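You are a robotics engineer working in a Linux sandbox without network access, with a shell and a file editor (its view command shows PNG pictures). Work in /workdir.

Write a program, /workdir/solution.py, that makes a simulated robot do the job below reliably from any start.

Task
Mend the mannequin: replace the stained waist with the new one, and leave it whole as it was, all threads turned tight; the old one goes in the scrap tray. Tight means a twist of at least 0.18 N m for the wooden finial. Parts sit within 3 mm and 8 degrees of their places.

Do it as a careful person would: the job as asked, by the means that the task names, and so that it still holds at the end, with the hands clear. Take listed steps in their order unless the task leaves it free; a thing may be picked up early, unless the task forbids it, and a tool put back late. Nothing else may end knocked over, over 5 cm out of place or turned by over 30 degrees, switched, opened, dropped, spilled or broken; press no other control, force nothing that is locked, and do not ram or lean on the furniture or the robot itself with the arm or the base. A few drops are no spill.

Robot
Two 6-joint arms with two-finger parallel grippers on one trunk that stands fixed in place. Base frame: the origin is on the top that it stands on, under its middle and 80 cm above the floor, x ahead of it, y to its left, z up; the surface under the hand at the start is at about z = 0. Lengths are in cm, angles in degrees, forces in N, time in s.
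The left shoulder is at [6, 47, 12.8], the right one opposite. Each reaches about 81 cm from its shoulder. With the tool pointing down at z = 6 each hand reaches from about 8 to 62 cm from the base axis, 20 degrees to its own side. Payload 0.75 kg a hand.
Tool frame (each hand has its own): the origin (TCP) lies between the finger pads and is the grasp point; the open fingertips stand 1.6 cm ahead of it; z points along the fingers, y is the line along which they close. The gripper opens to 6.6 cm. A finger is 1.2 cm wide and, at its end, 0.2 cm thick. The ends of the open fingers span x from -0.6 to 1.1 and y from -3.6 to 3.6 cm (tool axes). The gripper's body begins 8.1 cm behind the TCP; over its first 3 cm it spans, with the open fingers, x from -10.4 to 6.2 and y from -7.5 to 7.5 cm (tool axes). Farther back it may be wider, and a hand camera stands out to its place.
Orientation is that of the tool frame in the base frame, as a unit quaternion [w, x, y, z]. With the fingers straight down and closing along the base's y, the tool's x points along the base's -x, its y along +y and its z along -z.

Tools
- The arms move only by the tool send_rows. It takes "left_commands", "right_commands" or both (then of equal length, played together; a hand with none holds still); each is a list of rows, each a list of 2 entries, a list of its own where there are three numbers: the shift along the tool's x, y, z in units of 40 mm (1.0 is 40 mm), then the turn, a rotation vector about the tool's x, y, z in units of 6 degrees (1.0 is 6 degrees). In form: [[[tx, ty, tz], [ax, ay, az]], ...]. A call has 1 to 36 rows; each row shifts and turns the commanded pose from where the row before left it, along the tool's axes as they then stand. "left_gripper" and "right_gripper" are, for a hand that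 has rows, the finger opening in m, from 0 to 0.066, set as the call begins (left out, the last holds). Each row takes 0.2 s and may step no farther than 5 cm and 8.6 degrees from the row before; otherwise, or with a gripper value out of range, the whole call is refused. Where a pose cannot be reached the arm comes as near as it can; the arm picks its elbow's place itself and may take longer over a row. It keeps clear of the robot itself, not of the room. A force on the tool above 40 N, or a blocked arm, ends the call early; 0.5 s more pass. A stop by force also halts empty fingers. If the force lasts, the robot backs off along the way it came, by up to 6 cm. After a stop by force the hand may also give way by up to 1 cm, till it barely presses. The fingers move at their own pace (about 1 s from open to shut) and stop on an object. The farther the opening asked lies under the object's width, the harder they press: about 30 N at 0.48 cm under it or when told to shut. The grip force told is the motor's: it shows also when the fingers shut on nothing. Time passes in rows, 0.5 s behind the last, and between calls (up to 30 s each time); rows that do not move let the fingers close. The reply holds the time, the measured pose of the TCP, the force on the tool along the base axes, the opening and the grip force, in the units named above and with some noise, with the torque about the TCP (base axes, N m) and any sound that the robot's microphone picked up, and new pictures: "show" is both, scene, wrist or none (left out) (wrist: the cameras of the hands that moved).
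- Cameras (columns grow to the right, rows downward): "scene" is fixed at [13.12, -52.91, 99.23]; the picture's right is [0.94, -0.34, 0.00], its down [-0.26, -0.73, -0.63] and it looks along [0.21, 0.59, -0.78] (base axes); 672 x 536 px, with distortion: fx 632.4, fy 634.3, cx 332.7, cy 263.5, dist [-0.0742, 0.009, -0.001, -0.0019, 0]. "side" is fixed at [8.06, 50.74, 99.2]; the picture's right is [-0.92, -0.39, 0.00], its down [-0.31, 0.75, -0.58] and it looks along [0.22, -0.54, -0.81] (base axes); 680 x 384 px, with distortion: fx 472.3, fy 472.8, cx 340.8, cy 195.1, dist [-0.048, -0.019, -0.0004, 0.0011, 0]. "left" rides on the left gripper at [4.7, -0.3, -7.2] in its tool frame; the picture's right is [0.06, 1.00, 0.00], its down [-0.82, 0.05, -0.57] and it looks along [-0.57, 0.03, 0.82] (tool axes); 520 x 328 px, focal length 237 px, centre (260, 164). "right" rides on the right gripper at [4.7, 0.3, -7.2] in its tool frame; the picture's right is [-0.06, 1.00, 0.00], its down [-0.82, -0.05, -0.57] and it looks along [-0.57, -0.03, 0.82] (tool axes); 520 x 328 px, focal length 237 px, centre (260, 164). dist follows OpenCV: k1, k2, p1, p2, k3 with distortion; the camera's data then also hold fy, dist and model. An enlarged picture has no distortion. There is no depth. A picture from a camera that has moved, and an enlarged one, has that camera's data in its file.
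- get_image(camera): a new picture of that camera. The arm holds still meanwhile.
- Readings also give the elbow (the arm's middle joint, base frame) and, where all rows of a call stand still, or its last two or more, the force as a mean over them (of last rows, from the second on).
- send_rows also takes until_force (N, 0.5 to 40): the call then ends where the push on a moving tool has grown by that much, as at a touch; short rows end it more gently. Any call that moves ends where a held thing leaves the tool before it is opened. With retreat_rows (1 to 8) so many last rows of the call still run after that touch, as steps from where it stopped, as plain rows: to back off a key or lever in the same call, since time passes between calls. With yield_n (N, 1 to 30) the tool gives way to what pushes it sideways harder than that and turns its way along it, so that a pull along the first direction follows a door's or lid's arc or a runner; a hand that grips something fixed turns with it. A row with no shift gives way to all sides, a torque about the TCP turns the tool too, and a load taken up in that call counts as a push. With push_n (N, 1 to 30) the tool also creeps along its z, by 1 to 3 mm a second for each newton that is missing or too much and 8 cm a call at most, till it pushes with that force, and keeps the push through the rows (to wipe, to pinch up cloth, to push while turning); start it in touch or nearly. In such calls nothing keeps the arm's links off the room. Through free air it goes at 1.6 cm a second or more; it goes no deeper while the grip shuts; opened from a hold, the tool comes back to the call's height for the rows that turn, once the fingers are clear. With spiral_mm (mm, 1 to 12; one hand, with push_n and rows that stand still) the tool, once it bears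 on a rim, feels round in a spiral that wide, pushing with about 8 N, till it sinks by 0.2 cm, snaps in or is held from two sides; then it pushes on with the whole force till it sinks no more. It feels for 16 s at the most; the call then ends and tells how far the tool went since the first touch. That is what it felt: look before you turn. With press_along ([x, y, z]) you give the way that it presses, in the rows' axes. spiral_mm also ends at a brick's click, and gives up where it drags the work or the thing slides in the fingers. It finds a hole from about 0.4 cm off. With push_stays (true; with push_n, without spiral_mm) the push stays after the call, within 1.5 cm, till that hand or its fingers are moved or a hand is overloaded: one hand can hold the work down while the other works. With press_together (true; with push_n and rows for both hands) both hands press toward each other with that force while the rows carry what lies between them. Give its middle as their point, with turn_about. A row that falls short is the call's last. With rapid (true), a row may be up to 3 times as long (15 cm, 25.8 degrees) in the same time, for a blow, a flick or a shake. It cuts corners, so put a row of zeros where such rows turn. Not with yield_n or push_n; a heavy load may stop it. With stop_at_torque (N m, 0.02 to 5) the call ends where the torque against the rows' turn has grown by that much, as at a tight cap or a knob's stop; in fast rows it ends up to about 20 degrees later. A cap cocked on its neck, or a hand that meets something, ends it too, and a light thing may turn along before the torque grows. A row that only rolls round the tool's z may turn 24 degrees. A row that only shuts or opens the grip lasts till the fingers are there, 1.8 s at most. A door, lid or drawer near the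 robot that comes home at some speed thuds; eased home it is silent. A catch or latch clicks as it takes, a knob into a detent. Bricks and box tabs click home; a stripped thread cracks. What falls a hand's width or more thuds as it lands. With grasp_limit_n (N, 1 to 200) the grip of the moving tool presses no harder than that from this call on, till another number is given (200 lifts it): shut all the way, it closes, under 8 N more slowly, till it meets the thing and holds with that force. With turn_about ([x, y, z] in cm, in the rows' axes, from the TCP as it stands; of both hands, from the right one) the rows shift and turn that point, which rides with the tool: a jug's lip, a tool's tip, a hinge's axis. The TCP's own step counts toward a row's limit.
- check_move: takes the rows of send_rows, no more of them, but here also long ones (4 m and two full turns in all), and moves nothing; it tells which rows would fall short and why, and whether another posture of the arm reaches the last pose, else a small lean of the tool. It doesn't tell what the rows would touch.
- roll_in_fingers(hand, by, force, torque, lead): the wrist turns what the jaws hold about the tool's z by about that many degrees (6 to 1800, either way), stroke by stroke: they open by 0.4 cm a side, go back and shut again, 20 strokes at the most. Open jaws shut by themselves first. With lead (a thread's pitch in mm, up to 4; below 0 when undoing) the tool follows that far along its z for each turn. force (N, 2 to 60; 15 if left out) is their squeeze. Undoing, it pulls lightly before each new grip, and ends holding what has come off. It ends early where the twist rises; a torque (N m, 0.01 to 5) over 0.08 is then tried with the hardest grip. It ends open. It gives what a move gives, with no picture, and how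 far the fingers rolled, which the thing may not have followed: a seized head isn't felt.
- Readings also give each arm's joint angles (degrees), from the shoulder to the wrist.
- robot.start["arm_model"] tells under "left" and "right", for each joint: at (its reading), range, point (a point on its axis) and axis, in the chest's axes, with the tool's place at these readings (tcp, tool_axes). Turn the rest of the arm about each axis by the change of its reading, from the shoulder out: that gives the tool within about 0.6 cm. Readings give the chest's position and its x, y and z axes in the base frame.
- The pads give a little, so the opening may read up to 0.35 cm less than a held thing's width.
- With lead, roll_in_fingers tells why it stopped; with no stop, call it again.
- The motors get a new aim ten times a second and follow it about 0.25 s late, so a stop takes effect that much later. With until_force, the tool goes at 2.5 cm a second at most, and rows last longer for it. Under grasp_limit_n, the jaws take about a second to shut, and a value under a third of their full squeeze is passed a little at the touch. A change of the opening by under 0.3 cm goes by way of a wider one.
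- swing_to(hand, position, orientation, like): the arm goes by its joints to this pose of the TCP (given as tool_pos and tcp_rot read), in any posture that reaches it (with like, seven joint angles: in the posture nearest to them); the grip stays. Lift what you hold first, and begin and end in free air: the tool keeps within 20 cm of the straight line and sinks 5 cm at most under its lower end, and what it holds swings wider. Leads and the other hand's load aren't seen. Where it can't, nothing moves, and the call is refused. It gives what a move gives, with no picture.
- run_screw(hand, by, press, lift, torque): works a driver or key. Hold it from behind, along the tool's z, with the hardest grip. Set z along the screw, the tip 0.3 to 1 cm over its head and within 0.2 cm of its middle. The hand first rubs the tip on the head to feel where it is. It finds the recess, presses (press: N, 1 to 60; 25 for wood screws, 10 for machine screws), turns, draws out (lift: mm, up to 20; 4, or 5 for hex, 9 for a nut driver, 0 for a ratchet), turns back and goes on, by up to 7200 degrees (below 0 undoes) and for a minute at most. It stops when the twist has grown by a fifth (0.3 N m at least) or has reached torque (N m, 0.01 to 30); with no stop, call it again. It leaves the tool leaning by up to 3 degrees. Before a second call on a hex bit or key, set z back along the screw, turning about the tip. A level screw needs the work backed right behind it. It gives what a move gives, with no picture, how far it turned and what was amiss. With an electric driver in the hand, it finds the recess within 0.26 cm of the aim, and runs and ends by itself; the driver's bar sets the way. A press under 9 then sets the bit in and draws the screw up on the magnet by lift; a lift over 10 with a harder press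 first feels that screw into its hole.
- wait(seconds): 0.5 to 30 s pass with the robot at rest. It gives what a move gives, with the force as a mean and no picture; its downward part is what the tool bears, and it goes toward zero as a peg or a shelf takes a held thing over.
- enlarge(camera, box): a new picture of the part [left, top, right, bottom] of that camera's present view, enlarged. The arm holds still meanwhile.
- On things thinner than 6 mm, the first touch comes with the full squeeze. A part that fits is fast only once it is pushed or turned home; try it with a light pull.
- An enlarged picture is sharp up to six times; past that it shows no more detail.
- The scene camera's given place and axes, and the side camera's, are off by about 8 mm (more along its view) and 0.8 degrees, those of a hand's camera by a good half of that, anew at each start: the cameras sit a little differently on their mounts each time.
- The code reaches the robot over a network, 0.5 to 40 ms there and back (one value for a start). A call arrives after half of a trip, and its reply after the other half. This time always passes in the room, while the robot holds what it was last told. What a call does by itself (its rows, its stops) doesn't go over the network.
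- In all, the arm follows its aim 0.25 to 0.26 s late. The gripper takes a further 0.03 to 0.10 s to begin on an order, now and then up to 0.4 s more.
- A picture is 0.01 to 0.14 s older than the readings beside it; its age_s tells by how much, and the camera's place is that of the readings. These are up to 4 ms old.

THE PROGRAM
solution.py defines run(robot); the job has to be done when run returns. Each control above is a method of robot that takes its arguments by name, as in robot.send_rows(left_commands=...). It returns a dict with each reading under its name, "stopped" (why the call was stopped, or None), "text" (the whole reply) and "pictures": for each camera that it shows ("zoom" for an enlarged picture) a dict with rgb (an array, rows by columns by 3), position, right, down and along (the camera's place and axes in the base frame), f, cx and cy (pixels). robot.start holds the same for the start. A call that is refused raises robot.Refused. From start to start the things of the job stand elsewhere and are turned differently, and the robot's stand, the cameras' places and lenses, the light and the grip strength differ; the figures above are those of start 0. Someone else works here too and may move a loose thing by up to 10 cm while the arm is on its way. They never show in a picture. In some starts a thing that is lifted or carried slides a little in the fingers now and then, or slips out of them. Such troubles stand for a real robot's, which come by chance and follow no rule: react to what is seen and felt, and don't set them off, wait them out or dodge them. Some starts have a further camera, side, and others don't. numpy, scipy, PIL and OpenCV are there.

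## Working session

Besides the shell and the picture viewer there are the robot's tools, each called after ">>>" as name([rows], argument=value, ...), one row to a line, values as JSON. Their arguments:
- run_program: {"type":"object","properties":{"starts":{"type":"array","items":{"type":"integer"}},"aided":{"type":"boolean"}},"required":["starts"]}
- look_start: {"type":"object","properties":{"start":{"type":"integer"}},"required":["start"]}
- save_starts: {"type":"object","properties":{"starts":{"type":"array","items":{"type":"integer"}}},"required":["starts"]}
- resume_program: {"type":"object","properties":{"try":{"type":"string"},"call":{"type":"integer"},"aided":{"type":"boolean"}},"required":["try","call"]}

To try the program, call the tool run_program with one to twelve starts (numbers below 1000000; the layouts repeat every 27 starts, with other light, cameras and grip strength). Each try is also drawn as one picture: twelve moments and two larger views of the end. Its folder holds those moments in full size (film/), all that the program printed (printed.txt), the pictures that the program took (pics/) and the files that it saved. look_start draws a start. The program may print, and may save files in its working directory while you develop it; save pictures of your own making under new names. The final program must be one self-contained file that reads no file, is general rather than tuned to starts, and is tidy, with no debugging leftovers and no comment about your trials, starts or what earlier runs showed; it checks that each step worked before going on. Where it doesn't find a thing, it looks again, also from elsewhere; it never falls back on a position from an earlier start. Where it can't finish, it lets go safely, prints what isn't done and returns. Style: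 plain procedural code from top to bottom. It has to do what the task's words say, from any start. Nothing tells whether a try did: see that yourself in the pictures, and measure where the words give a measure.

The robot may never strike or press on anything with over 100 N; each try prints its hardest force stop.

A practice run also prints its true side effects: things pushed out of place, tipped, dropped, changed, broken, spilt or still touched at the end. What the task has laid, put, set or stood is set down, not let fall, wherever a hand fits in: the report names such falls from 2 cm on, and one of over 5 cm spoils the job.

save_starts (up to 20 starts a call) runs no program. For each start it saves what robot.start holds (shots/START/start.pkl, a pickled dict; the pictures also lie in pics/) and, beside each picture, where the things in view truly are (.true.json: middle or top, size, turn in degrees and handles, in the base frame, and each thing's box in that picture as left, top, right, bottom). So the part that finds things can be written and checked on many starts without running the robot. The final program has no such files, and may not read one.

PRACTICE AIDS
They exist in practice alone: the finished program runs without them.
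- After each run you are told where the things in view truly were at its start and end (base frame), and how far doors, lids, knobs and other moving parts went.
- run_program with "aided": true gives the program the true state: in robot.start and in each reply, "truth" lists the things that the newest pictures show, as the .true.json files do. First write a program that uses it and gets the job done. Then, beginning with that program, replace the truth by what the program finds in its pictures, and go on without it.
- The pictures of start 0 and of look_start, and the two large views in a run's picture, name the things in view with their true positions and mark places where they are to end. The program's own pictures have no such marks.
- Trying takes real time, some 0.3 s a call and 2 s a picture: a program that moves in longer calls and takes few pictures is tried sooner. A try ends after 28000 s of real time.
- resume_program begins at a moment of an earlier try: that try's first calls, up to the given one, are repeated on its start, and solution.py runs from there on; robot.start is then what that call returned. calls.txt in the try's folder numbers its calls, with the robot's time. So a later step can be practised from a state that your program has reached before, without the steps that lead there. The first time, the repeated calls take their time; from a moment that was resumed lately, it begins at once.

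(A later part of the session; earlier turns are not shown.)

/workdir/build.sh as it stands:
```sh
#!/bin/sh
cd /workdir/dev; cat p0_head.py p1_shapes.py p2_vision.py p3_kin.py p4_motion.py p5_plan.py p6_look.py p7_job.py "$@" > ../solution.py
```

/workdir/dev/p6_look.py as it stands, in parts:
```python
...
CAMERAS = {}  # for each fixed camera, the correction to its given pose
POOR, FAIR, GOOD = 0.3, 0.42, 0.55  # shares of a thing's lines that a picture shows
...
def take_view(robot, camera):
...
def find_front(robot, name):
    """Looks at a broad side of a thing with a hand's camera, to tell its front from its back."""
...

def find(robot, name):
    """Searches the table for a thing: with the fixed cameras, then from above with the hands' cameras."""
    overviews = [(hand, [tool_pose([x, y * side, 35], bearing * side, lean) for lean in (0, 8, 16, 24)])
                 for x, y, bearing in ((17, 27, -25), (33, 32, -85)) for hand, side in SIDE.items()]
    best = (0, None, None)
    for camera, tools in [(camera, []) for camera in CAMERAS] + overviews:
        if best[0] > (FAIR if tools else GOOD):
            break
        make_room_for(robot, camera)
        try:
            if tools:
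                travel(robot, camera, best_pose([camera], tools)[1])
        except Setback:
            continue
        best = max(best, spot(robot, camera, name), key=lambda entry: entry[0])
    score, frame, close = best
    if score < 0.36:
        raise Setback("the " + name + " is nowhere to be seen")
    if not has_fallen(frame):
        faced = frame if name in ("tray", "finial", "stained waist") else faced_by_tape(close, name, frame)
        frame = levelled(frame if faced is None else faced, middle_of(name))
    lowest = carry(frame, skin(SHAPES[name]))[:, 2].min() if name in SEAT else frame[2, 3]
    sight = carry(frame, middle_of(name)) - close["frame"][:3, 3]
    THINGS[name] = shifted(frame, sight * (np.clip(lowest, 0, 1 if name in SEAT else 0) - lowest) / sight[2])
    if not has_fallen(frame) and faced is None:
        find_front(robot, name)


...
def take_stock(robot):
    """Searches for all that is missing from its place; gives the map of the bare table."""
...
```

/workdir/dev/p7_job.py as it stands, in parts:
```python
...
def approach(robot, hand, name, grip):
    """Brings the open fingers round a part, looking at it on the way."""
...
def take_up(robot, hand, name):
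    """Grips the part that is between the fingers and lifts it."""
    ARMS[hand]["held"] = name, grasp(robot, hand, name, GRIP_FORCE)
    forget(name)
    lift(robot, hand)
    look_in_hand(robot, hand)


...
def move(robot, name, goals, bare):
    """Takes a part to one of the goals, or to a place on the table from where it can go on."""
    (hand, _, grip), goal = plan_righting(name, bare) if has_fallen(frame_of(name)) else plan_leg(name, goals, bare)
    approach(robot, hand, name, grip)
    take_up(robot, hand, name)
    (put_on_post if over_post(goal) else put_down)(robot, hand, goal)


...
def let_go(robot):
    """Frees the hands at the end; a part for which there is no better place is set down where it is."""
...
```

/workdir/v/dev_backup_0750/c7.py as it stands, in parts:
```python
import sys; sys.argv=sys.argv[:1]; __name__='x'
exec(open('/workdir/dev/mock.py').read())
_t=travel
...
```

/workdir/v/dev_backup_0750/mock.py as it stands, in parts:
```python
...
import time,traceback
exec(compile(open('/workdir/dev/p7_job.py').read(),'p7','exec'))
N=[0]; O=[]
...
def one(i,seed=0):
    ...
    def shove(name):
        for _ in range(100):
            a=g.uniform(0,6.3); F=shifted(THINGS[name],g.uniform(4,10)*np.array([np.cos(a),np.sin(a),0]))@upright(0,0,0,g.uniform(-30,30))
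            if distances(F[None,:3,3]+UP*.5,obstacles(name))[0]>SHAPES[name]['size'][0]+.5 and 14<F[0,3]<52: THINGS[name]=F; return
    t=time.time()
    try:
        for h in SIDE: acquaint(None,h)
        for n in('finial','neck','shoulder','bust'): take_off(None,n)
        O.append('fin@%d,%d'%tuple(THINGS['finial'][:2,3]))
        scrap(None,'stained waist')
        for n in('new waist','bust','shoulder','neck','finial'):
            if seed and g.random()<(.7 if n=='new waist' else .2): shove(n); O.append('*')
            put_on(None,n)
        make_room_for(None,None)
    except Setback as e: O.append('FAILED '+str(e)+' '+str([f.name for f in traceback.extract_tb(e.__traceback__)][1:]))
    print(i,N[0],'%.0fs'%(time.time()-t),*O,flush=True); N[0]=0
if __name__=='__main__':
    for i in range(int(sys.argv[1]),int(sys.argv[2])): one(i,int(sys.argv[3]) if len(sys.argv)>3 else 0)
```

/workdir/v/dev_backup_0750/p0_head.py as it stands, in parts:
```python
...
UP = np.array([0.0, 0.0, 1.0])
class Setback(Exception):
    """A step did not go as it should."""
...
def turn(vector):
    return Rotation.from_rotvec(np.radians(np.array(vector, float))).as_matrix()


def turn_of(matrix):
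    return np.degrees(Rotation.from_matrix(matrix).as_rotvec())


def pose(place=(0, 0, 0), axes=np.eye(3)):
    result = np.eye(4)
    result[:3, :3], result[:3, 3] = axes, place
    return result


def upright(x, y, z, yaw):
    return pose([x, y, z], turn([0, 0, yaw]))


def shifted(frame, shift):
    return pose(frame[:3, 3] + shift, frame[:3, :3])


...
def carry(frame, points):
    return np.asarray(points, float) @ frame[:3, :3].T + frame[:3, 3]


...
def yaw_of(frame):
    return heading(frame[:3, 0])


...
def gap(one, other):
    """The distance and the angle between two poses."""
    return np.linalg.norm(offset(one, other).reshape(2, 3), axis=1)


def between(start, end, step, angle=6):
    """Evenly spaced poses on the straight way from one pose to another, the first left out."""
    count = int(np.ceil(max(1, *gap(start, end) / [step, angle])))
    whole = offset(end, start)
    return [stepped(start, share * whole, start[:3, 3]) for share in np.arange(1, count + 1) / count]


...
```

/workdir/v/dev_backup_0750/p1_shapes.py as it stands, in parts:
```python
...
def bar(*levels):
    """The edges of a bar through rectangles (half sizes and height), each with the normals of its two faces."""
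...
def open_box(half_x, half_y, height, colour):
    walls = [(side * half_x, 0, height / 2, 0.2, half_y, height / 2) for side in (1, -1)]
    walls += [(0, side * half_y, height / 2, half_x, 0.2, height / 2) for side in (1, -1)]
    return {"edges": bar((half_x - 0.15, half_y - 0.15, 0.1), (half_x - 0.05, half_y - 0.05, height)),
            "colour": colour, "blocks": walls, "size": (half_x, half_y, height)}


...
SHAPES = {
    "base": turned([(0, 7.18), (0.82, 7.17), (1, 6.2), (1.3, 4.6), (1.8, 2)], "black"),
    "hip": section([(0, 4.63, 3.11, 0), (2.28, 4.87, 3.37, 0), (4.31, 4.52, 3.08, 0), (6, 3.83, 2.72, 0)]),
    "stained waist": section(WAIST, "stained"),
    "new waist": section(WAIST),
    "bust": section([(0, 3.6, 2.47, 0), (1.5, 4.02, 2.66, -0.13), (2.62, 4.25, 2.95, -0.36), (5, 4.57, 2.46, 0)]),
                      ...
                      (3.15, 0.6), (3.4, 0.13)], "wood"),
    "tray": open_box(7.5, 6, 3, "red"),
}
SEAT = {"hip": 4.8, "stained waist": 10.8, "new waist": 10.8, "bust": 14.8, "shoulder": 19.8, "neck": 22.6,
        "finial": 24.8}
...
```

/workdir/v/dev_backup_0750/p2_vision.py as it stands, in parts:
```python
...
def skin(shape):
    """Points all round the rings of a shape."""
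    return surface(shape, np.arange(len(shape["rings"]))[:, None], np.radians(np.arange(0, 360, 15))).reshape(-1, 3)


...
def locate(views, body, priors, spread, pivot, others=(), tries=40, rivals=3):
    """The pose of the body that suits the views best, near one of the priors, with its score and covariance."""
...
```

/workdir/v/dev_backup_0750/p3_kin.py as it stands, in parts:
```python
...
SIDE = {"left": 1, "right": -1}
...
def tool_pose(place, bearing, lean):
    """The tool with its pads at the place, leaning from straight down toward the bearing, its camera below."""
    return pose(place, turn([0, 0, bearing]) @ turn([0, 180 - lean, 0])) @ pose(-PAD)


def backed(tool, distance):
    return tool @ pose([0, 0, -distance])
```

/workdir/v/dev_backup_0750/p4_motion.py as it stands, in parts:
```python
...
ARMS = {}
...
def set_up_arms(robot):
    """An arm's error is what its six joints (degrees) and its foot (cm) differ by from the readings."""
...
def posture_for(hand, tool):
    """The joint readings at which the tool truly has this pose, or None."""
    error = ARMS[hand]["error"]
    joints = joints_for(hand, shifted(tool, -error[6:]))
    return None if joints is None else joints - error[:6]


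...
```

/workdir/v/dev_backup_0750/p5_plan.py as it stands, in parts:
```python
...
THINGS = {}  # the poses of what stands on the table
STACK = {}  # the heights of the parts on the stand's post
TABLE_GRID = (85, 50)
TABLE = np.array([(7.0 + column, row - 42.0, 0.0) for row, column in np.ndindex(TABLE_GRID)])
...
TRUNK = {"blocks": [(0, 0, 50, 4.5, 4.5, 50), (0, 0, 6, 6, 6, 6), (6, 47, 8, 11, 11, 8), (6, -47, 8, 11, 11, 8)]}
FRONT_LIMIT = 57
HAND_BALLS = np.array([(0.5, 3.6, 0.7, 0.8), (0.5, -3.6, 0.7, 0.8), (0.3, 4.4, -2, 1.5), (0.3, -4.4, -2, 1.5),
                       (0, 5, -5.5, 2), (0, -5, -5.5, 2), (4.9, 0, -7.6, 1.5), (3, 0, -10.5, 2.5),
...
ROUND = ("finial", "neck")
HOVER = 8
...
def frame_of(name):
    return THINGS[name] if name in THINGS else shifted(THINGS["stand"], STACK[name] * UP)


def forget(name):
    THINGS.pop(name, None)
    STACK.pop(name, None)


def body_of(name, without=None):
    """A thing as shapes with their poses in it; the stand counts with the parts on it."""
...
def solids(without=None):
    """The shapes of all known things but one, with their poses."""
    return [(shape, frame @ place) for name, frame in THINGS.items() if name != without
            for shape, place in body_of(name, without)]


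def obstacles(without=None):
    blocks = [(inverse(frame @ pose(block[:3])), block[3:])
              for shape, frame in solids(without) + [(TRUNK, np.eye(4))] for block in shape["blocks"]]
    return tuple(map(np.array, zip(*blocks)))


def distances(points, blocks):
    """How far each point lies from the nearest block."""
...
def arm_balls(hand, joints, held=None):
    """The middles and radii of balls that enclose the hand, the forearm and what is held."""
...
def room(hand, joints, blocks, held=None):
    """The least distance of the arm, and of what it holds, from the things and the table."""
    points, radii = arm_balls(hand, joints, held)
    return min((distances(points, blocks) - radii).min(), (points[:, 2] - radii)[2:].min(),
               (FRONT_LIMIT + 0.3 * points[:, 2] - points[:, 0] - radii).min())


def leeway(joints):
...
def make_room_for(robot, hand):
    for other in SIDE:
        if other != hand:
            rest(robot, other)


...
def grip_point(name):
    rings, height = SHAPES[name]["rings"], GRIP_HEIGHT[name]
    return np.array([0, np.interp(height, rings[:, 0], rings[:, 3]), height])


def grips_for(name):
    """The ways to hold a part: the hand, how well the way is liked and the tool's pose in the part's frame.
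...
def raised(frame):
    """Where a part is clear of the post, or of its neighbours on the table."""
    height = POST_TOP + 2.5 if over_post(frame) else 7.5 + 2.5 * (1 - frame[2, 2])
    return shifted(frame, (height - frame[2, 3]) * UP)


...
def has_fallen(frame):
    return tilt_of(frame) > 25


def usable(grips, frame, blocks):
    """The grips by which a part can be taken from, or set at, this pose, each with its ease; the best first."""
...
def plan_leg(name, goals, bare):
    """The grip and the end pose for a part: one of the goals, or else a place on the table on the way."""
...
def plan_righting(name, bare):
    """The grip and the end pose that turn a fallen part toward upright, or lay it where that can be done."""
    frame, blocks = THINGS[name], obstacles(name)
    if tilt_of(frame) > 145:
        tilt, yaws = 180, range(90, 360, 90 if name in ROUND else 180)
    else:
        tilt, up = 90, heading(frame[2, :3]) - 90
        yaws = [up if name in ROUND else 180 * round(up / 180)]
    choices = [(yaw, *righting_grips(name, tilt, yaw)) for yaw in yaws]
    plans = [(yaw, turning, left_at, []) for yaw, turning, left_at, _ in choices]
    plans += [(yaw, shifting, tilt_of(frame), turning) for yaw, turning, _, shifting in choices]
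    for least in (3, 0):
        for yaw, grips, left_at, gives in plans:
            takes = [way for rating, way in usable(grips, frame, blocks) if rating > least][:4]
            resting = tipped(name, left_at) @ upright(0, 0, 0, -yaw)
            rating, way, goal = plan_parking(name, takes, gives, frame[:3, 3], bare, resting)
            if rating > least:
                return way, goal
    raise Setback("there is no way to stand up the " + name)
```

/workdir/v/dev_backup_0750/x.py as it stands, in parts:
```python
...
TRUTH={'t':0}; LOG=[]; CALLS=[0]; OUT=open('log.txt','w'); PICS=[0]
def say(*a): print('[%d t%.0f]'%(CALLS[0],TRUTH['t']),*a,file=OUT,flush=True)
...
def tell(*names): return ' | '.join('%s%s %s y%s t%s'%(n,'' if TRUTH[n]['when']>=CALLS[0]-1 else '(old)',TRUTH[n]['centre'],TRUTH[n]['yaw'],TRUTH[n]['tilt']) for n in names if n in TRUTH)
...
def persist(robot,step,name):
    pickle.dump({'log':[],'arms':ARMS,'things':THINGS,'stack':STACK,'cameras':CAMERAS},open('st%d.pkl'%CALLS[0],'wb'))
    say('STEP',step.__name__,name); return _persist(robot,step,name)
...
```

```bash
cd /workdir && python3 - <<'E'
def sub(p,a,b):
    t=open(p).read(); assert t.count(a)==1,(p,a,t.count(a)); open(p,'w').write(t.replace(a,b))
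sub('dev/p1_shapes.py','''    "tray": open_box(7.5, 6, 3, "red"),
''','''    "tray": open_box(7.5, 6, 3, "red"),
    "placard": {"edges": bar((0.02, 21.3, 0), (0.02, 21.3, 30.3)), "blocks": [(0.5, 0, 15.2, 0.5, 21.8, 15.6)]},
''')
sub('dev/p5_plan.py','TABLE_GRID = (85, 50)','TABLE_GRID = (85, 54)')
sub('dev/p5_plan.py','FRONT_LIMIT = 57\n','''FRONT_LIMIT, WINDOW_LIMIT = 57, 68  # how far out the hands go before the placard is found, and after
''')
sub('dev/p5_plan.py','''    points, radii = arm_balls(hand, joints, held)
    return min((distances(points, blocks) - radii).min(), (points[:, 2] - radii)[2:].min(),
               (FRONT_LIMIT + 0.3 * points[:, 2] - points[:, 0] - radii).min())
''','''    points, radii = arm_balls(hand, joints, held)
    limit = WINDOW_LIMIT if "placard" in THINGS else FRONT_LIMIT
    return min((distances(points, blocks) - radii).min(), (points[:, 2] - radii)[2:].min(),
               (limit + 0.3 * points[:, 2] - points[:, 0] - radii).min())
''')
sub('dev/p6_look.py','''def find(robot, name):
''','''def find_placard(robot):
    """Looks for the placard that leans at the far side of the table, so that the hands can work next to it."""
    priors = [pose([FRONT_LIMIT + x, y, 0], turn([0, 30, 0])) for x in (0, 3) for y in range(-16, 17, 4)]
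    for camera in CAMERAS:
        frame, score, _ = locate([take_view(robot, camera)], body_of("placard"), priors, [2, 2, 0.6, 0.5, 0.7, 1],
                                 (0, 0, 0), solids(), tries=6, rivals=6)
        if score > GOOD:
            THINGS["placard"] = frame
            return


def find(robot, name):
''')
sub('dev/p6_look.py','''    if not has_fallen(frame) and faced is None:
        find_front(robot, name)
''','''    if frame[0, 3] > FRONT_LIMIT - 7 and "placard" not in THINGS:
        find_placard(robot)
    if not has_fallen(frame) and faced is None:
        find_front(robot, name)
''')
t=open('dev/mock.py').read()
t=t.replace('''            if distances(F[None,:3,3]+UP*.5,obstacles(name))[0]>SHAPES[name]['size'][0]+.5 and 14<F[0,3]<52: THINGS[name]=F; return''','''            F=F if seed<10 else shifted(THINGS[name],g.uniform(6,10)*np.array([np.cos(a),np.sin(a),0]))
            had='placard' in THINGS; THINGS['placard']=pose([58.1,T['yellow tailor chalk']['centre'][1]+52.2,0],turn([0,30,0]))
            ok=distances(carry(F,skin(SHAPES[name])),obstacles(name)).min()>.7 and F[0,3]>10 and (seed<20 or F[0,3]>min(52,THINGS[name][0,3]+5))
            if not had and not(ok and F[0,3]>50): del THINGS['placard']
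            if ok: THINGS[name]=F; O.append('<%.1f,%.1f,%d>'%(*F[:2,3],yaw_of(F))); return''')
t=t.replace("if seed and g.random()<(.7 if n=='new waist' else .2): shove(n)","if seed and g.random()<(1 if n=='new waist' else .2 if seed<10 else .7): shove(n)")
open('dev/mock.py','w').write(t)
E
time (for k in 0 14; do timeout 570 python3 dev/mock.py $k $((k+14)) 20 > v/m_$k.txt 2>&1 & done; wait); cat v/m_0.txt v/m_14.txt | cut -c1-420
```

```text
0 2478 6s nec:l45(23,29)@48,2 sho:l45(16,29)@18,10 bus:r45(28,16)@48,-10 fin@19,-16 sta:l58(25,24)@36,18 <54.1,-27.9,91> * new:r12(24,24)@48,-20 new:r58(24,25) <52.9,-18.2,-59> * bus:r32(25,26) <24.3,16.1,-120> * sho:r32(12,16) <52.2,-6.2,-90> * nec:r45(24,23) <26.2,-11.9,0> * fin:r20(11,24)
1 2902 8s nec:l45(23,29)@20,12 sho:r45(16,29)@50,-22 bus:l45(28,30)@18,26 fin@21,-24 sta:r58(25,18)@46,4 sta:l45(30,30)@36,18 <44.4,-14.5,-3> * new:r12(20,24)@40,-6 new:r58(19,25) bus:l45(30,28) <52.1,-15.5,119> * sho:r12(20,14) <27.2,6.2,0> * nec:l12(17,24)@20,12 nec:l45(29,23) <29.3,-29.1,29> * fin:r20(27,27)
2 2627 6s nec:l45(23,29)@48,2 sho:l45(16,29)@18,10 bus:r45(28,30)@50,-26 fin@19,-16 sta:l58(25,24)@36,18 <49.8,-11.3,-168> * new:r45(28,30)@22,-26 new:r58(19,25) bus:r45(30,28) sho:l45(29,16) <55.1,6.8,-90> * nec:l32(6,7)@48,2 nec:r32(7,21) <25.2,-19.6,0> * fin:r20(27,27)
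3 2775 16s nec:l45(23,29)@18,10 sho:r45(16,29)@50,-26 bus:l45(26,30)@18,22 fin@46,-12 sta:r58(25,7)@48,6 sta:l45(30,30)@34,17 <44.5,-4.3,-108> * new:r58(18,25) <24.5,28.3,29> * bus:l45(20,26) <52.7,-34.5,150> * sho:r45(29,16) <23.7,16.2,-120> * nec:l58(7,14)@50,32[10s] nec:l45(24,23) fin:r20(27,27)
4 2597 4s nec:r45(23,29)@18,-10 sho:r45(16,29)@48,-4 bus:r45(28,30)@22,-24 fin@18,27 sta:l58(12,13)@36,28 <46.1,5.8,174> * new:l12(16,18)@50,16 new:l58(16,12) <27.1,-18.3,119> * bus:r45(30,28) sho:r45(29,16) <24.0,-3.6,-59> * nec:r45(29,23) <25.5,34.6,59> * fin:l20(13,18)
5 2499 4s nec:l45(23,29)@20,14 sho:l45(16,27)@50,4 bus:l45(28,27)@18,28 fin@18,-8 sta:l58(25,17)@36,23 <53.0,-20.4,21> * new:r12(24,24)@48,-12 new:r58(19,25) <23.3,20.2,-149> * bus:l32(27,26) sho:l45(28,16) nec:l45(29,23) <23.3,-11.3,-149> * fin:l20(16,13)
6 2411 4s nec:r45(23,29)@48,-10 sho:r45(16,29)@50,-26 bus:l45(28,30)@18,22 fin@19,7 sta:l58(25,22)@36,18 <29.2,-16.7,165> * new:r58(24,25) <23.5,17.5,29> * bus:l45(19,28) <54.5,-31.9,150> * sho:r45(29,16) <52.8,-16.7,-89> * nec:r32(20,21) fin:r20(25,27)
7 2494 4s nec:r45(23,29)@48,-6 sho:r45(16,29)@50,-22 bus:l45(28,30)@50,8 fin@17,10 sta:l58(25,15)@36,23 <30.1,-18.2,-9> * new:r58(8,25) <53.4,13.3,-90> * bus:l45(26,28) <54.5,-26.2,119> * sho:r45(25,16) <54.2,-6.7,-90> * nec:r32(6,5)@48,0 nec:l32(15,21) <24.1,8.1,0> * fin:l20(16,15)
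8 2581 4s nec:l32(21,24)@46,-4 sho:r45(16,29)@50,-20 bus:l45(28,30)@18,24 fin@20,9 sta:l58(19,24)@36,18 <31.6,-27.3,102> * new:r45(30,29)@20,-26 new:r58(19,25) <23.9,26.0,29> * bus:l45(30,28) <53.3,-28.9,-180> * sho:r32(22,16) nec:l32(24,21) <26.3,14.6,-120> * fin:l45(8,9)
9 2534 4s nec:l45(23,29)@18,12 sho:r45(16,29)@48,-26 bus:r45(28,28)@18,-26 fin@41,0 sta:l58(24,24)@34,17 <43.3,-13.4,-84> * new:r45(25,17)@50,4 new:l58(24,24) <24.5,-26.8,149> * bus:r45(27,28) <53.2,-21.5,-90> * sho:r45(16,16) <23.5,7.9,-119> * nec:l32(24,21) <48.2,-4.0,-149> * fin:r20(27,27)
10 2818 5s nec:l45(23,29)@18,16 sho:r45(16,29)@18,-10 bus:r45(28,30)@50,-6 fin@47,8 sta:l58(25,15)@36,28 <40.0,-25.1,79> * new:r32(25,27)@50,-26 new:r58(24,25) <52.4,3.4,179> * bus:l32(7,27)@50,18 bus:l45(30,28) <25.2,-5.9,-59> * sho:r45(29,16) <24.7,14.6,-149> * nec:l45(8,8)@18,22 nec:l12(22,16) fin:l20(20,27)
11 2745 5s nec:r45(23,29)@22,-14 sho:r45(16,29)@50,-12 bus:r45(28,30)@18,-26 fin@20,21 sta:r58(25,4)@50,8 sta:l45(30,30)@36,23 <46.3,-1.9,-61> * new:l32(27,23)@38,6 new:r58(18,25) <23.6,-28.9,150> * bus:r45(24,28) <52.5,-3.9,180> * sho:r45(28,16) <30.0,-18.2,-30> * nec:r45(29,23) fin:l20(27,27)
12 2515 4s nec:l45(23,29)@18,14 sho:r45(16,29)@50,-12 bus:l45(28,25)@18,28 fin@46,3 sta:l58(25,15)@36,23 <27.4,-13.9,-78> * new:r58(24,24) <25.3,31.0,-150> * bus:l32(21,26) <52.0,-5.7,179> * sho:r32(27,16) <26.1,10.1,-149> * nec:l32(5,8)@18,14 nec:l45(28,23) fin:l20(25,19)
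13 2575 4s nec:r45(23,29)@36,0 sho:r45(16,29)@22,-12 bus:l45(28,30)@48,8 fin@17,26 sta:l58(20,15)@36,28 <51.5,-5.1,136> * new:l45(12,29)@50,24 new:l58(17,20) <54.3,5.9,-90> * bus:l45(16,28) <30.6,-14.2,180> * sho:r45(29,16) <41.1,8.3,-90> * nec:r45(29,23) <24.8,26.8,149> * fin:l20(24,27)
14 2492 6s nec:l45(23,29)@18,6 sho:r45(16,29)@50,-26 bus:l45(28,30)@18,20 fin@47,-9 sta:l58(25,15)@35,17 <39.9,-13.5,0> * new:r12(20,24)@18,-12 new:r58(24,25) bus:l45(30,28) sho:r45(29,16) nec:l45(29,23) <55.2,-16.4,-150> * fin:r20(24,27)
15 1147 2s nec:l45(23,29)@18,14 sho:r45(16,29)@50,-20 bus:l45(28,29)@50,0 fin@22,-19 sta:l58(21,24)@36,18 <42.9,-2.4,-66> * FAILED there is no way to move the new waist ['put_on', 'move', 'plan_leg', 'plan_leg']
16 2416 6s nec:r45(23,27)@46,-8 sho:r45(16,29)@50,-24 bus:l45(28,30)@18,22 fin@18,7 sta:l58(25,22)@36,18 <29.6,-16.5,-68> * new:r58(24,25) <24.9,16.3,29> * bus:l45(21,28) <53.0,-16.2,149> * sho:r32(27,16) nec:r45(27,23) <23.4,15.0,-90> * fin:l45(8,9)
17 2357 5s nec:r45(23,29)@48,-10 sho:l45(16,29)@18,12 bus:l45(28,30)@18,26 fin@19,-16 sta:l58(25,24)@36,17 <46.1,-25.6,-66> * new:r58(24,25) <24.3,21.5,30> * bus:l45(30,28) <23.7,15.5,-180> * sho:l32(20,10) <53.3,-6.4,-89> * nec:r45(13,23) <26.1,-17.8,0> * fin:r20(27,27)
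18 2599 6s nec:r45(23,29)@22,-12 sho:l45(16,29)@18,24 bus:r45(28,30)@18,-26 fin@38,3 sta:l58(9,13)@36,23 <52.8,-9.3,38> * new:r12(20,24)@42,-8 new:r58(24,21) <23.1,-32.6,150> * bus:r58(13,25) <23.5,26.5,-150> * sho:l32(22,16) <30.4,-7.1,0> * nec:r32(24,21) <46.9,6.8,-149> * fin:l20(27,27)
19 2569 6s nec:l45(23,25)@38,0 sho:l45(16,29)@18,14 bus:r45(21,30)@50,-24 fin@22,-24 sta:l58(25,24)@36,18 <54.3,-0.7,119> * new:l45(21,28)@50,32 new:l58(19,25) <54.6,-28.4,119> * bus:r45(21,21) <23.9,18.2,-149> * sho:l45(14,16) <45.4,-1.2,-30> * nec:l45(23,23) fin:r20(27,27)
20 2899 7s nec:r45(23,29)@48,-10 sho:r45(16,29)@50,-26 bus:l45(28,30)@18,22 fin@19,7 sta:l58(25,22)@36,18 <34.6,-20.2,-113> * new:r45(15,30)@24,-22 new:r58(24,25) <24.0,24.8,29> * bus:l45(30,28) sho:r45(29,16) <55.2,-9.8,-89> * nec:r32(8,8)@46,-12 nec:r12(24,24)@50,-20 nec:r32(27,21) fin:r20(25,27)
21 2515 4s nec:l45(23,29)@48,2 sho:l45(16,29)@18,22 bus:r45(28,30)@50,-12 fin@19,7 sta:l58(25,24)@36,18 <33.2,-19.9,56> * new:r12(24,24)@22,-22 new:r58(24,25) <52.2,-5.8,-90> * bus:r45(27,28) <23.5,26.1,30> * sho:l45(29,16) nec:l45(29,23) fin:r20(25,25)
22 2393 4s nec:l45(23,29)@18,12 sho:r45(16,29)@50,-26 bus:l45(28,30)@18,26 fin@49,-12 sta:l58(21,24)@36,18 <45.9,-2.5,-89> * new:r58(22,24) <25.4,29.9,30> * bus:l45(25,28) <55.2,-29.9,150> * sho:r45(23,16) nec:l45(29,23) <55.0,-19.8,180> * fin:r20(27,27)
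23 2385 4s nec:r45(23,29)@48,-6 sho:r45(16,29)@50,-22 bus:l45(28,30)@50,8 fin@17,10 sta:l58(25,15)@36,23 <28.3,-18.9,168> * new:r58(24,25) bus:l45(30,28) sho:r45(29,16) nec:r45(29,23) <23.2,18.0,0> * fin:l20(27,15)
24 2899 5s nec:r45(23,29)@48,-10 sho:r45(16,29)@50,-26 bus:l45(28,30)@18,22 fin@19,7 sta:l58(25,22)@36,18 <29.7,-18.7,-161> * new:r58(7,25) <23.0,16.0,29> * bus:l32(27,27)@18,26 bus:l45(30,28) <55.7,-29.2,119> * sho:r32(13,27)@22,-26 sho:r45(29,16) <55.1,-7.6,-89> * nec:r32(8,6)@48,-14 nec:r45(29,23) <25.5,4.5,-120> * fin:l45(8,9)
25 2437 4s nec:r45(23,28)@40,8 sho:r45(16,29)@50,-20 bus:r45(28,30)@22,-10 fin@17,24 sta:l58(22,15)@36,28 <53.2,-6.7,168> * new:r58(22,14) <28.0,-12.7,-150> * bus:r45(26,28) <57.3,-20.7,179> * sho:r45(21,16) nec:r45(28,23) <26.9,24.5,30> * fin:l20(15,18)
26 2433 4s nec:r45(23,29)@18,-12 sho:r45(16,29)@50,-6 bus:r45(28,30)@50,-22 fin@17,21 sta:l58(25,15)@36,28 <47.7,8.2,-68> * new:l58(16,25) <57.6,-28.2,119> * bus:r45(28,28) <52.1,-15.6,-180> * sho:r45(29,16) <23.3,-6.9,0> * nec:r45(4,4) <27.1,19.7,0> * fin:l20(26,27)
27 2457 4s nec:l45(23,29)@48,2 sho:l45(16,29)@18,10 bus:r58(26,17)@48,-10 fin@19,-16 sta:l58(25,24)@36,18 <52.7,-17.6,91> * new:r12(24,24)@48,-26 new:r58(24,25) <53.6,-14.5,-120> * bus:r58(27,26) <24.1,14.7,-120> * sho:r32(15,16) nec:l45(29,23) <27.2,-17.8,0> * fin:r20(27,27)
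real	1m20.162s
user	2m21.921s
sys	0m3.893s
```

```bash
cd /workdir && time (for sd in 10 11; do (for q in 0 2 4; do timeout 190 python3 dev/mock.py 0 27 $((sd+q)); done > v/m_$sd.txt 2>&1) & done; wait); cat v/m_10.txt v/m_11.txt | wc -l; grep -h -E "FAILED|LIMIT|Error" v/m_10.txt v/m_11.txt | cut -c1-480
```

```text
162
10 1512 2s nec:l45(23,29)@18,16 sho:r45(16,29)@18,-10 bus:r45(28,30)@50,-6 fin@47,8 sta:l58(25,15)@36,28 <43.6,-17.6,79> * new:r12(24,24)@50,-26 new:r58(24,25) <49.3,1.6,179> * FAILED there is no way to move the bust ['put_on', 'move', 'plan_leg', 'plan_leg']
23 1549 4s nec:r45(23,29)@48,-6 sho:r45(16,29)@50,-22 bus:l45(28,30)@50,8 fin@17,10 sta:l58(25,16)@36,23 <19.6,-9.7,168> * new:r32(27,27)@20,-20 new:r58(23,25) <46.6,16.6,-90> * FAILED there is no way to move the bust ['put_on', 'move', 'plan_leg', 'plan_leg']
2 1842 3s nec:l45(23,29)@48,2 sho:l45(16,29)@18,10 bus:r45(28,30)@50,-26 fin@19,-16 sta:l58(25,24)@36,18 <38.0,-24.0,-168> * new:r12(24,24)@50,-10 new:r58(13,25) <53.0,-31.5,149> * bus:r45(30,28) sho:l45(29,16) <55.7,-1.7,-90> * FAILED there is no way to move the neck ['put_on', 'move', 'plan_leg', 'plan_leg']
15 1143 2s nec:l45(23,29)@18,14 sho:r45(16,29)@50,-20 bus:r45(28,28)@50,0 fin@21,-20 sta:l58(23,24)@36,18 <44.3,-4.9,-66> * FAILED there is no way to move the new waist ['put_on', 'move', 'plan_leg', 'plan_leg']
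24 1959 5s nec:r45(23,29)@48,-10 sho:r45(16,29)@50,-26 bus:l45(28,30)@18,22 fin@19,7 sta:l58(25,22)@36,18 <17.8,-22.1,-161> * new:r12(24,24)@18,-12 new:r58(24,25) <24.3,24.5,29> * bus:l45(30,28) <42.5,-24.1,150> * sho:r45(29,16) <42.4,-3.0,-89> * FAILED there is no way to move the neck ['put_on', 'move', 'plan_leg', 'plan_leg']
5 1728 3s nec:l45(23,29)@20,14 sho:l45(16,27)@50,4 bus:l45(28,24)@18,28 fin@18,-8 sta:l58(25,15)@36,23 <41.5,-15.2,21> * new:r12(24,24)@50,-22 new:r58(24,25) <19.5,19.0,-149> * bus:l45(16,28) <54.2,-4.4,-90> * FAILED there is no way to move the shoulder ['put_on', 'move', 'plan_leg', 'plan_leg']
12 1386 2s nec:l45(23,29)@18,14 sho:r45(16,29)@50,-12 bus:l45(28,26)@18,28 fin@46,3 sta:l58(25,17)@36,23 <28.0,-18.7,-78> * new:r58(21,25) <11.9,33.3,29> * FAILED there is no way to move the bust ['put_on', 'move', 'plan_leg', 'plan_leg']
2 1112 2s nec:l45(23,29)@48,2 sho:l45(16,29)@18,10 bus:r45(28,30)@50,-26 fin@19,-16 sta:l58(25,24)@36,18 <46.5,-18.5,-168> * FAILED there is no way to move the new waist ['put_on', 'move', 'plan_leg', 'plan_leg']
5 1735 3s nec:l45(23,29)@20,14 sho:l45(16,27)@50,4 bus:l45(28,26)@18,28 fin@18,-8 sta:l58(25,16)@36,23 <47.5,-8.0,21> * new:r12(24,24)@50,-18 new:r58(24,25) bus:l45(26,28) <43.0,0.1,-90> * FAILED there is no way to move the shoulder ['put_on', 'move', 'plan_leg', 'plan_leg']
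8 1761 3s nec:l32(21,25)@46,-4 sho:r45(16,28)@50,-20 bus:l45(28,30)@18,24 fin@20,9 sta:l58(16,24)@36,18 <20.5,-16.7,102> * new:r32(23,27)@24,-26 new:r58(24,25) <15.7,30.9,30> * bus:l45(14,28) <54.8,-26.1,-90> * FAILED there is no way to move the shoulder ['put_on', 'move', 'plan_leg', 'plan_leg']
26 1403 2s nec:r45(23,29)@18,-12 sho:r45(16,29)@50,-6 bus:r45(28,30)@50,-22 fin@17,21 sta:l58(25,15)@36,28 <43.5,3.6,-68> * new:l58(14,25) <57.6,-20.1,119> * FAILED there is no way to move the bust ['put_on', 'move', 'plan_leg', 'plan_leg']
9 1358 2s nec:l45(23,29)@18,12 sho:r45(16,29)@48,-26 bus:r45(28,29)@18,-26 fin@41,0 sta:l58(22,24)@34,17 <36.0,-5.0,-84> * new:r58(14,15) <11.4,-32.7,-30> * FAILED there is no way to move the bust ['put_on', 'move', 'plan_leg', 'plan_leg']
25 1778 4s nec:r45(23,28)@40,8 sho:r45(16,29)@50,-20 bus:r45(28,30)@22,-10 fin@17,24 sta:l58(23,15)@36,28 <41.5,1.6,168> * new:l12(10,23)@50,18 new:l58(24,23) <16.7,-16.1,-150> * bus:r45(17,28) <59.4,-20.8,149> * FAILED there is no way to move the shoulder ['put_on', 'move', 'plan_leg', 'plan_leg']
real	6m18.714s
user	11m49.120s
sys	0m21.418s
```

```bash
cd /workdir && python3 - <<'E'
def sub(p,a,b):
    t=open(p).read(); assert t.count(a)==1,(p,a,t.count(a)); open(p,'w').write(t.replace(a,b))
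sub('dev/p5_plan.py','''    raise Setback("there is no way to stand up the " + name)
''','''    raise Setback("there is no way to stand up the " + name)


def plan_move(name, goals, bare):
    """The part to take, the grip and the end pose: for this part if it can be had, else for a neighbour in its way."""
    spans = {other: gap(frame_of(other), frame_of(name))[0] for other in SEAT
             if other in THINGS and other not in (name, "stained waist")}
    neighbours = [(other, []) for other in sorted(spans, key=spans.get) if spans[other] < 13]
    for part, ends in [(name, goals)] + neighbours:
        try:
            return part, *(plan_righting(part, bare) if has_fallen(frame_of(part)) else plan_leg(part, ends, bare))
        except Setback:
            continue
    raise Setback("there is no way to move the " + name)
''')
sub('dev/p7_job.py','''    """Takes a part to one of the goals, or to a place on the table from where it can go on."""
    (hand, _, grip), goal = plan_righting(name, bare) if has_fallen(frame_of(name)) else plan_leg(name, goals, bare)
    approach(robot, hand, name, grip)
    take_up(robot, hand, name)
''','''    """Takes a part to one of the goals or to a place on the table from where it can go on, or clears its way."""
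    part, (hand, _, grip), goal = plan_move(name, goals, bare)
    approach(robot, hand, part, grip)
    take_up(robot, hand, part)
''')
t=open('dev/mock.py').read()
t=t.replace("if __name__=='__main__':\n","if __name__=='__main__' and sys.argv[1]=='cases':\n    for c in sys.argv[2:]: one(*map(int,c.split(':')))\nelif __name__=='__main__':\n")
open('dev/mock.py','w').write(t)
E
python3 - <<'E'
for f,b in(('v/m_10.txt',10),('v/m_11.txt',11)):
    print(*['%s:%d'%(l.split()[0],b+2*(k//27)) for k,l in enumerate(open('/workdir/'+f)) if 'FAILED' in l],file=open('/workdir/v/c%d.txt'%b,'w'))
E
for b in 10 11; do python3 dev/mock.py cases $(cat v/c$b.txt) > v/mm_$b.txt 2>&1 & done; wait; python3 dev/mock.py cases 15:20;  cat v/mm_10.txt v/mm_11.txt | cut -c1-520
```

```text
15 2550 4s nec:l45(23,29)@18,14 sho:r45(16,29)@50,-20 bus:l45(28,29)@50,0 fin@22,-19 sta:l58(21,24)@36,18 <42.9,-2.4,-66> * bus:l45(16,30)@50,12 new:r58(22,13) <54.3,18.3,30> * bus:l45(30,28) <53.1,-25.4,150> * sho:r45(29,16) nec:l45(29,23) fin:r20(27,27)
10 1669 3s nec:l45(23,29)@18,16 sho:r45(16,29)@18,-10 bus:r45(28,30)@50,-6 fin@47,8 sta:l58(25,15)@36,28 <43.6,-17.6,79> * new:r12(24,24)@50,-26 new:r58(24,25) <49.3,1.6,179> * fin:l20(20,27)@50,16 FAILED there is no way to move the bust ['put_on', 'move', 'plan_move']
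23 1549 2s nec:r45(23,29)@48,-6 sho:r45(16,29)@50,-22 bus:l45(28,30)@50,8 fin@17,10 sta:l58(25,16)@36,23 <19.6,-9.7,168> * new:r32(27,27)@20,-20 new:r58(23,25) <46.6,16.6,-90> * FAILED there is no way to move the bust ['put_on', 'move', 'plan_move']
2 1842 3s nec:l45(23,29)@48,2 sho:l45(16,29)@18,10 bus:r45(28,30)@50,-26 fin@19,-16 sta:l58(25,24)@36,18 <38.0,-24.0,-168> * new:r12(24,24)@50,-10 new:r58(13,25) <53.0,-31.5,149> * bus:r45(30,28) sho:l45(29,16) <55.7,-1.7,-90> * FAILED there is no way to move the neck ['put_on', 'move', 'plan_move']
15 2545 4s nec:l45(23,29)@18,14 sho:r45(16,29)@50,-20 bus:r45(28,28)@50,0 fin@21,-20 sta:l58(23,24)@36,18 <44.3,-4.9,-66> * bus:l45(21,30)@50,12 new:r58(20,15) <45.4,7.1,29> * bus:l32(17,26) <44.1,-22.9,179> * sho:r45(29,16) <13.5,9.9,-150> * nec:l45(29,23) <18.1,-27.0,0> * fin:r20(26,27)
24 1959 3s nec:r45(23,29)@48,-10 sho:r45(16,29)@50,-26 bus:l45(28,30)@18,22 fin@19,7 sta:l58(25,22)@36,18 <17.8,-22.1,-161> * new:r12(24,24)@18,-12 new:r58(24,25) <24.3,24.5,29> * bus:l45(30,28) <42.5,-24.1,150> * sho:r45(29,16) <42.4,-3.0,-89> * FAILED there is no way to move the neck ['put_on', 'move', 'plan_move']
5 1728 3s nec:l45(23,29)@20,14 sho:l45(16,27)@50,4 bus:l45(28,24)@18,28 fin@18,-8 sta:l58(25,15)@36,23 <41.5,-15.2,21> * new:r12(24,24)@50,-22 new:r58(24,25) <19.5,19.0,-149> * bus:l45(16,28) <54.2,-4.4,-90> * FAILED there is no way to move the shoulder ['put_on', 'move', 'plan_move']
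12 1386 2s nec:l45(23,29)@18,14 sho:r45(16,29)@50,-12 bus:l45(28,26)@18,28 fin@46,3 sta:l58(25,17)@36,23 <28.0,-18.7,-78> * new:r58(21,25) <11.9,33.3,29> * FAILED there is no way to move the bust ['put_on', 'move', 'plan_move']
2 2465 4s nec:l45(23,29)@48,2 sho:l45(16,29)@18,10 bus:r45(28,30)@50,-26 fin@19,-16 sta:l58(25,24)@36,18 <46.5,-18.5,-168> * bus:r32(19,27)@50,-8 new:r58(24,25) bus:r32(27,26) <17.0,0.2,-120> * sho:l45(29,16) <49.4,-5.7,-90> * nec:r45(23,23) fin:r20(27,27)
5 1735 3s nec:l45(23,29)@20,14 sho:l45(16,27)@50,4 bus:l45(28,26)@18,28 fin@18,-8 sta:l58(25,16)@36,23 <47.5,-8.0,21> * new:r12(24,24)@50,-18 new:r58(24,25) bus:l45(26,28) <43.0,0.1,-90> * FAILED there is no way to move the shoulder ['put_on', 'move', 'plan_move']
8 1761 3s nec:l32(21,25)@46,-4 sho:r45(16,28)@50,-20 bus:l45(28,30)@18,24 fin@20,9 sta:l58(16,24)@36,18 <20.5,-16.7,102> * new:r32(23,27)@24,-26 new:r58(24,25) <15.7,30.9,30> * bus:l45(14,28) <54.8,-26.1,-90> * FAILED there is no way to move the shoulder ['put_on', 'move', 'plan_move']
26 1403 2s nec:r45(23,29)@18,-12 sho:r45(16,29)@50,-6 bus:r45(28,30)@50,-22 fin@17,21 sta:l58(25,15)@36,28 <43.5,3.6,-68> * new:l58(14,25) <57.6,-20.1,119> * FAILED there is no way to move the bust ['put_on', 'move', 'plan_move']
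9 1358 2s nec:l45(23,29)@18,12 sho:r45(16,29)@48,-26 bus:r45(28,29)@18,-26 fin@41,0 sta:l58(22,24)@34,17 <36.0,-5.0,-84> * new:r58(14,15) <11.4,-32.7,-30> * FAILED there is no way to move the bust ['put_on', 'move', 'plan_move']
25 1778 3s nec:r45(23,28)@40,8 sho:r45(16,29)@50,-20 bus:r45(28,30)@22,-10 fin@17,24 sta:l58(23,15)@36,28 <41.5,1.6,168> * new:l12(10,23)@50,18 new:l58(24,23) <16.7,-16.1,-150> * bus:r45(17,28) <59.4,-20.8,149> * FAILED there is no way to move the shoulder ['put_on', 'move', 'plan_move']
```

```bash
cd /workdir && cat > dev/k4.py <<'E'
import sys
args=sys.argv[1:]; __name__='x'
exec(open('/workdir/dev/mock.py').read())
_pm=plan_move
def plan_move(name,goals,bare):
    try: return _pm(name,goals,bare)
    except Setback:
        F=frame_of(name); B=obstacles(name); print('==',name,F[:2,3],round(yaw_of(F)),'stand',THINGS['stand'][:2,3],'takes',len(usable(grips_for(name),F,B)))
        pickle.dump((name,goals,bare,dict(THINGS),dict(STACK),{h:dict(a) for h,a in ARMS.items()}),open('/workdir/v/case_%s.pkl'%CASE.replace(':','_'),'wb'))
        for hand in SIDE:
            for b in range(0,360,45 if name in ROUND else 180):
                o=[]
                for lean in(-25,-12,0,12,22,32,45,58,68):
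                    g=tool_pose(grip_point(name),b,lean); tool=F@g
                    tools=[tool, backed(tool, HOVER / 2), backed(tool, HOVER), between(tool, raised(F) @ g, 6)[0],raised(F) @ g]
                    J=[posture_for(hand,t) for t in tools]
                    o.append('     -     ' if min(map(leeway,J))<=0 else '%3d:%4.1f(%d)'%(lean,min(R:=[room(hand,j,B) for j in J]),np.argmin(R)))
                if any(':' in x for x in o): print(hand[0],'%3d'%b,*o)
        raise
for CASE in args: one(*map(int,CASE.split(':')))
E
for b in 10 11; do python3 dev/k4.py $(cat v/c$b.txt) > v/mm_$b.txt 2>&1 & done; wait; cat v/mm_10.txt v/mm_11.txt | grep -v "fin@" | cut -c1-200
```

```text
== bust [49.34  1.65] 180 stand [31.4  5.6] takes 0
l   0 -25:-0.5(1)      -           -           -           -           -           -           -           -     
l 180      -           -           -           -       22: 0.9(1)  32:-2.1(1)  45:-3.7(3)  58:-3.9(0)  68:-3.8(0)
r 180      -           -           -           -           -           -       45:-1.5(2)  58:-3.9(0)  68:-3.8(0)
== bust [46.61 16.64] -90 stand [32.  1.] takes 0
l   0      -      -12:-0.3(0)   0:-0.3(0)  12:-0.3(0)  22:-0.3(0)  32:-0.3(0)  45:-0.3(0)  58:-0.3(0)  68:-0.3(0)
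l 180 -25:-0.3(0) -12:-0.3(0)   0:-0.3(0)  12:-0.3(0)  22:-0.3(0)      -           -           -           -     
== neck [55.66 -1.66] -90 stand [32. -4.] takes 0
l   0      -           -           -           -           -           -           -       58:-1.7(0)  68:-2.2(0)
l  45      -           -           -           -           -           -       45:-0.1(0)      -           -     
l  90      -           -           -           -           -           -           -       58:-4.4(2)  68:-4.2(1)
r  90      -           -           -           -           -           -       45:-3.7(1)  58:-4.4(2)  68:-5.0(4)
r 135      -           -           -           -           -       32:-0.1(0)  45:-0.1(0)      -           -     
r 180      -           -           -           -           -           -       45:-1.5(0)  58:-1.7(0)  68:-2.2(0)
== neck [42.4  -3.05] -90 stand [32. -4.] takes 0
l   0      -           -           -           -       22:-0.3(0)  32:-0.3(0)  45:-0.4(0)  58:-0.4(0)  68:-1.2(0)
l  45      -           -           -       12:-0.9(2)  22:-3.1(2)  32:-2.8(1)  45:-2.7(4)  58:-2.6(3)  68:-3.0(0)
l  90      -           -           -           -       22:-4.0(0)  32:-4.5(0)  45:-4.1(4)  58:-3.7(0)  68:-4.1(0)
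l 180 -25:-0.3(0) -12:-0.3(0)      -           -           -           -           -           -           -     
l 270 -25:-4.2(0)      -           -           -           -           -           -           -           -     
r   0 -25:-0.3(0) -12:-0.3(0)   0:-0.3(0)      -           -           -           -           -           -     
r  45 -25: 0.2(0) -12: 0.2(0)   0:-0.2(0)  12:-3.5(0)      -           -           -           -           -     
r  90      -           -        0:-0.3(0)  12:-2.3(0)  22:-4.0(0)  32:-4.5(0)  45:-4.1(4)  58:-3.7(0)  68:-4.1(0)
r 135      -           -        0:-0.6(0)  12:-0.8(2)  22:-3.1(2)  32:-3.0(1)      -           -           -     
r 180      -           -        0:-0.8(0)  12:-0.3(0)  22:-0.3(0)  32:-0.3(0)  45:-0.4(0)  58:-0.4(0)  68:-1.2(0)
r 225      -           -        0:-0.9(0)  12: 0.2(0)  22: 0.3(0)  32: 0.3(0)  45: 0.3(0)      -           -     
r 270 -25:-4.6(0) -12:-3.1(2)   0:-2.7(2)      -           -           -           -           -           -     
r 315 -25:-2.9(2)      -           -           -           -           -           -           -           -     
== shoulder [54.16 -4.43] -90 stand [32.  1.] takes 0
l   0      -           -           -           -           -           -           -       58:-0.4(0)  68:-1.2(0)
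r   0 -25: 0.0(0)      -           -           -           -           -           -           -           -     
r 180      -           -           -           -           -       32: 0.0(0)  45:-0.2(0)  58:-0.4(0)  68:-1.2(0)
== bust [11.94 33.26] 30 stand [29.7  0.3] takes 0
l   0 -25:-2.9(0) -12:-3.4(0)   0:-3.3(0)  12:-2.8(0)  22:-2.2(0)  32:-1.8(0)  45:-1.2(3)  58:-0.9(3)  68:-0.8(3)
l 180 -25:-1.7(3) -12:-2.5(0)   0:-3.2(0)  12:-3.4(0)  22:-3.2(0)  32:-2.8(0)  45:-2.5(0)  58:-2.2(3)      -     
== shoulder [43.01  0.12] -90 stand [32.  1.] takes 0
l   0      -           -           -       12:-0.2(0)  22:-0.2(0)  32:-0.3(0)  45:-0.3(0)  58:-0.3(0)  68:-1.2(0)
l 180 -25:-0.2(0) -12:-0.2(0)      -           -           -           -           -           -           -     
r   0 -25:-0.2(0) -12:-0.2(0)      -           -           -           -           -           -           -     
r 180      -           -           -       12:-0.2(0)  22:-0.2(0)  32:-0.2(0)  45:-0.3(0)  58:-0.3(0)  68:-1.2(0)
== shoulder [ 54.78 -26.14] -90 stand [28.2 -4.5] takes 0
r   0 -25: 0.1(0) -12: 0.0(0)   0:-0.0(0)  12:-0.3(0)  22:-0.4(0)      -           -           -           -     
r 180      -      -12:-0.4(0)   0:-0.2(0)  12: 0.1(0)  22: 0.1(0)  32: 0.1(0)  45: 0.1(0)  58: 0.1(0)  68:-1.2(0)
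== bust [ 57.59 -20.06] 120 stand [23.9  3.7] takes 0
== bust [ 11.44 -32.68] -30 stand [22.2 -4.6] takes 0
r   0      -           -           -       12:-2.9(0)  22:-2.2(0)  32:-1.8(0)  45:-1.2(0)  58:-1.0(4)      -     
r 180 -25:-1.7(3) -12:-2.5(0)      -           -           -       32:-3.4(0)  45:-3.0(3)  58:-2.8(4)  68:-2.6(3)
== shoulder [ 59.45 -20.84] 150 stand [22.7  7.8] takes 0
r   0 -25:-0.9(0) -12:-0.7(0)      -           -           -           -           -           -           -     
r 180      -           -           -       12:-0.7(0)  22:-0.7(0)  32:-0.9(0)  45:-1.0(0)  58:-1.1(0)  68:-1.2(0)
```

```bash
cd /workdir && cat > dev/far.py <<'E'

_run0=_run
def far(robot,_):
    for k,(x,y,yaw) in enumerate(SPOTS[:]):
        SPOTS.pop(0)
        make_room_for(robot,None); find_placard(robot); P=THINGS['placard']; say('PLACARD',P[:3,3],turn_of(P[:3,:3]))
        goals=[upright(P[0,3]+x,P[1,3]+y,0,yaw+d) for d in(0,180)]
        for _ in range(3):
            move(robot,'new waist',goals,take_stock(robot))
            if gap(THINGS['new waist'],goals[0])[0]<2: break
        make_room_for(robot,None); forget('new waist'); forget('placard')
        bare=take_stock(robot); say('FAR',x,y,yaw,'placard' in THINGS,THINGS['new waist'][:3,3],tell('new waist'))
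        for _ in range(2):
            move(robot,'new waist',[],bare); bare=take_stock(robot)
            if THINGS['new waist'][0,3]<51.5: break
        say('BACK',tell('new waist'))
SPOTS=[(-4.4,-8,90),(-5,8,150),(-1,-28,60),(-5.2,-15,0),(-4.5,18,70)]
def _run(robot):
    if abs(TRUTH['new waist']['centre'][1]+23.3)<.2: return _run0(robot)
    STACK.update({name: height for name, height in SEAT.items() if name != "new waist"})
    CAMERAS.update({camera: np.eye(4) for camera in ("scene", "side") if camera in robot.start["pictures"]})
    set_up_arms(robot); persist(robot,survey,'table'); print(persist(robot,far,'x')); let_go(robot)
E
./build.sh x.py far.py
```

```text
(no output)
```

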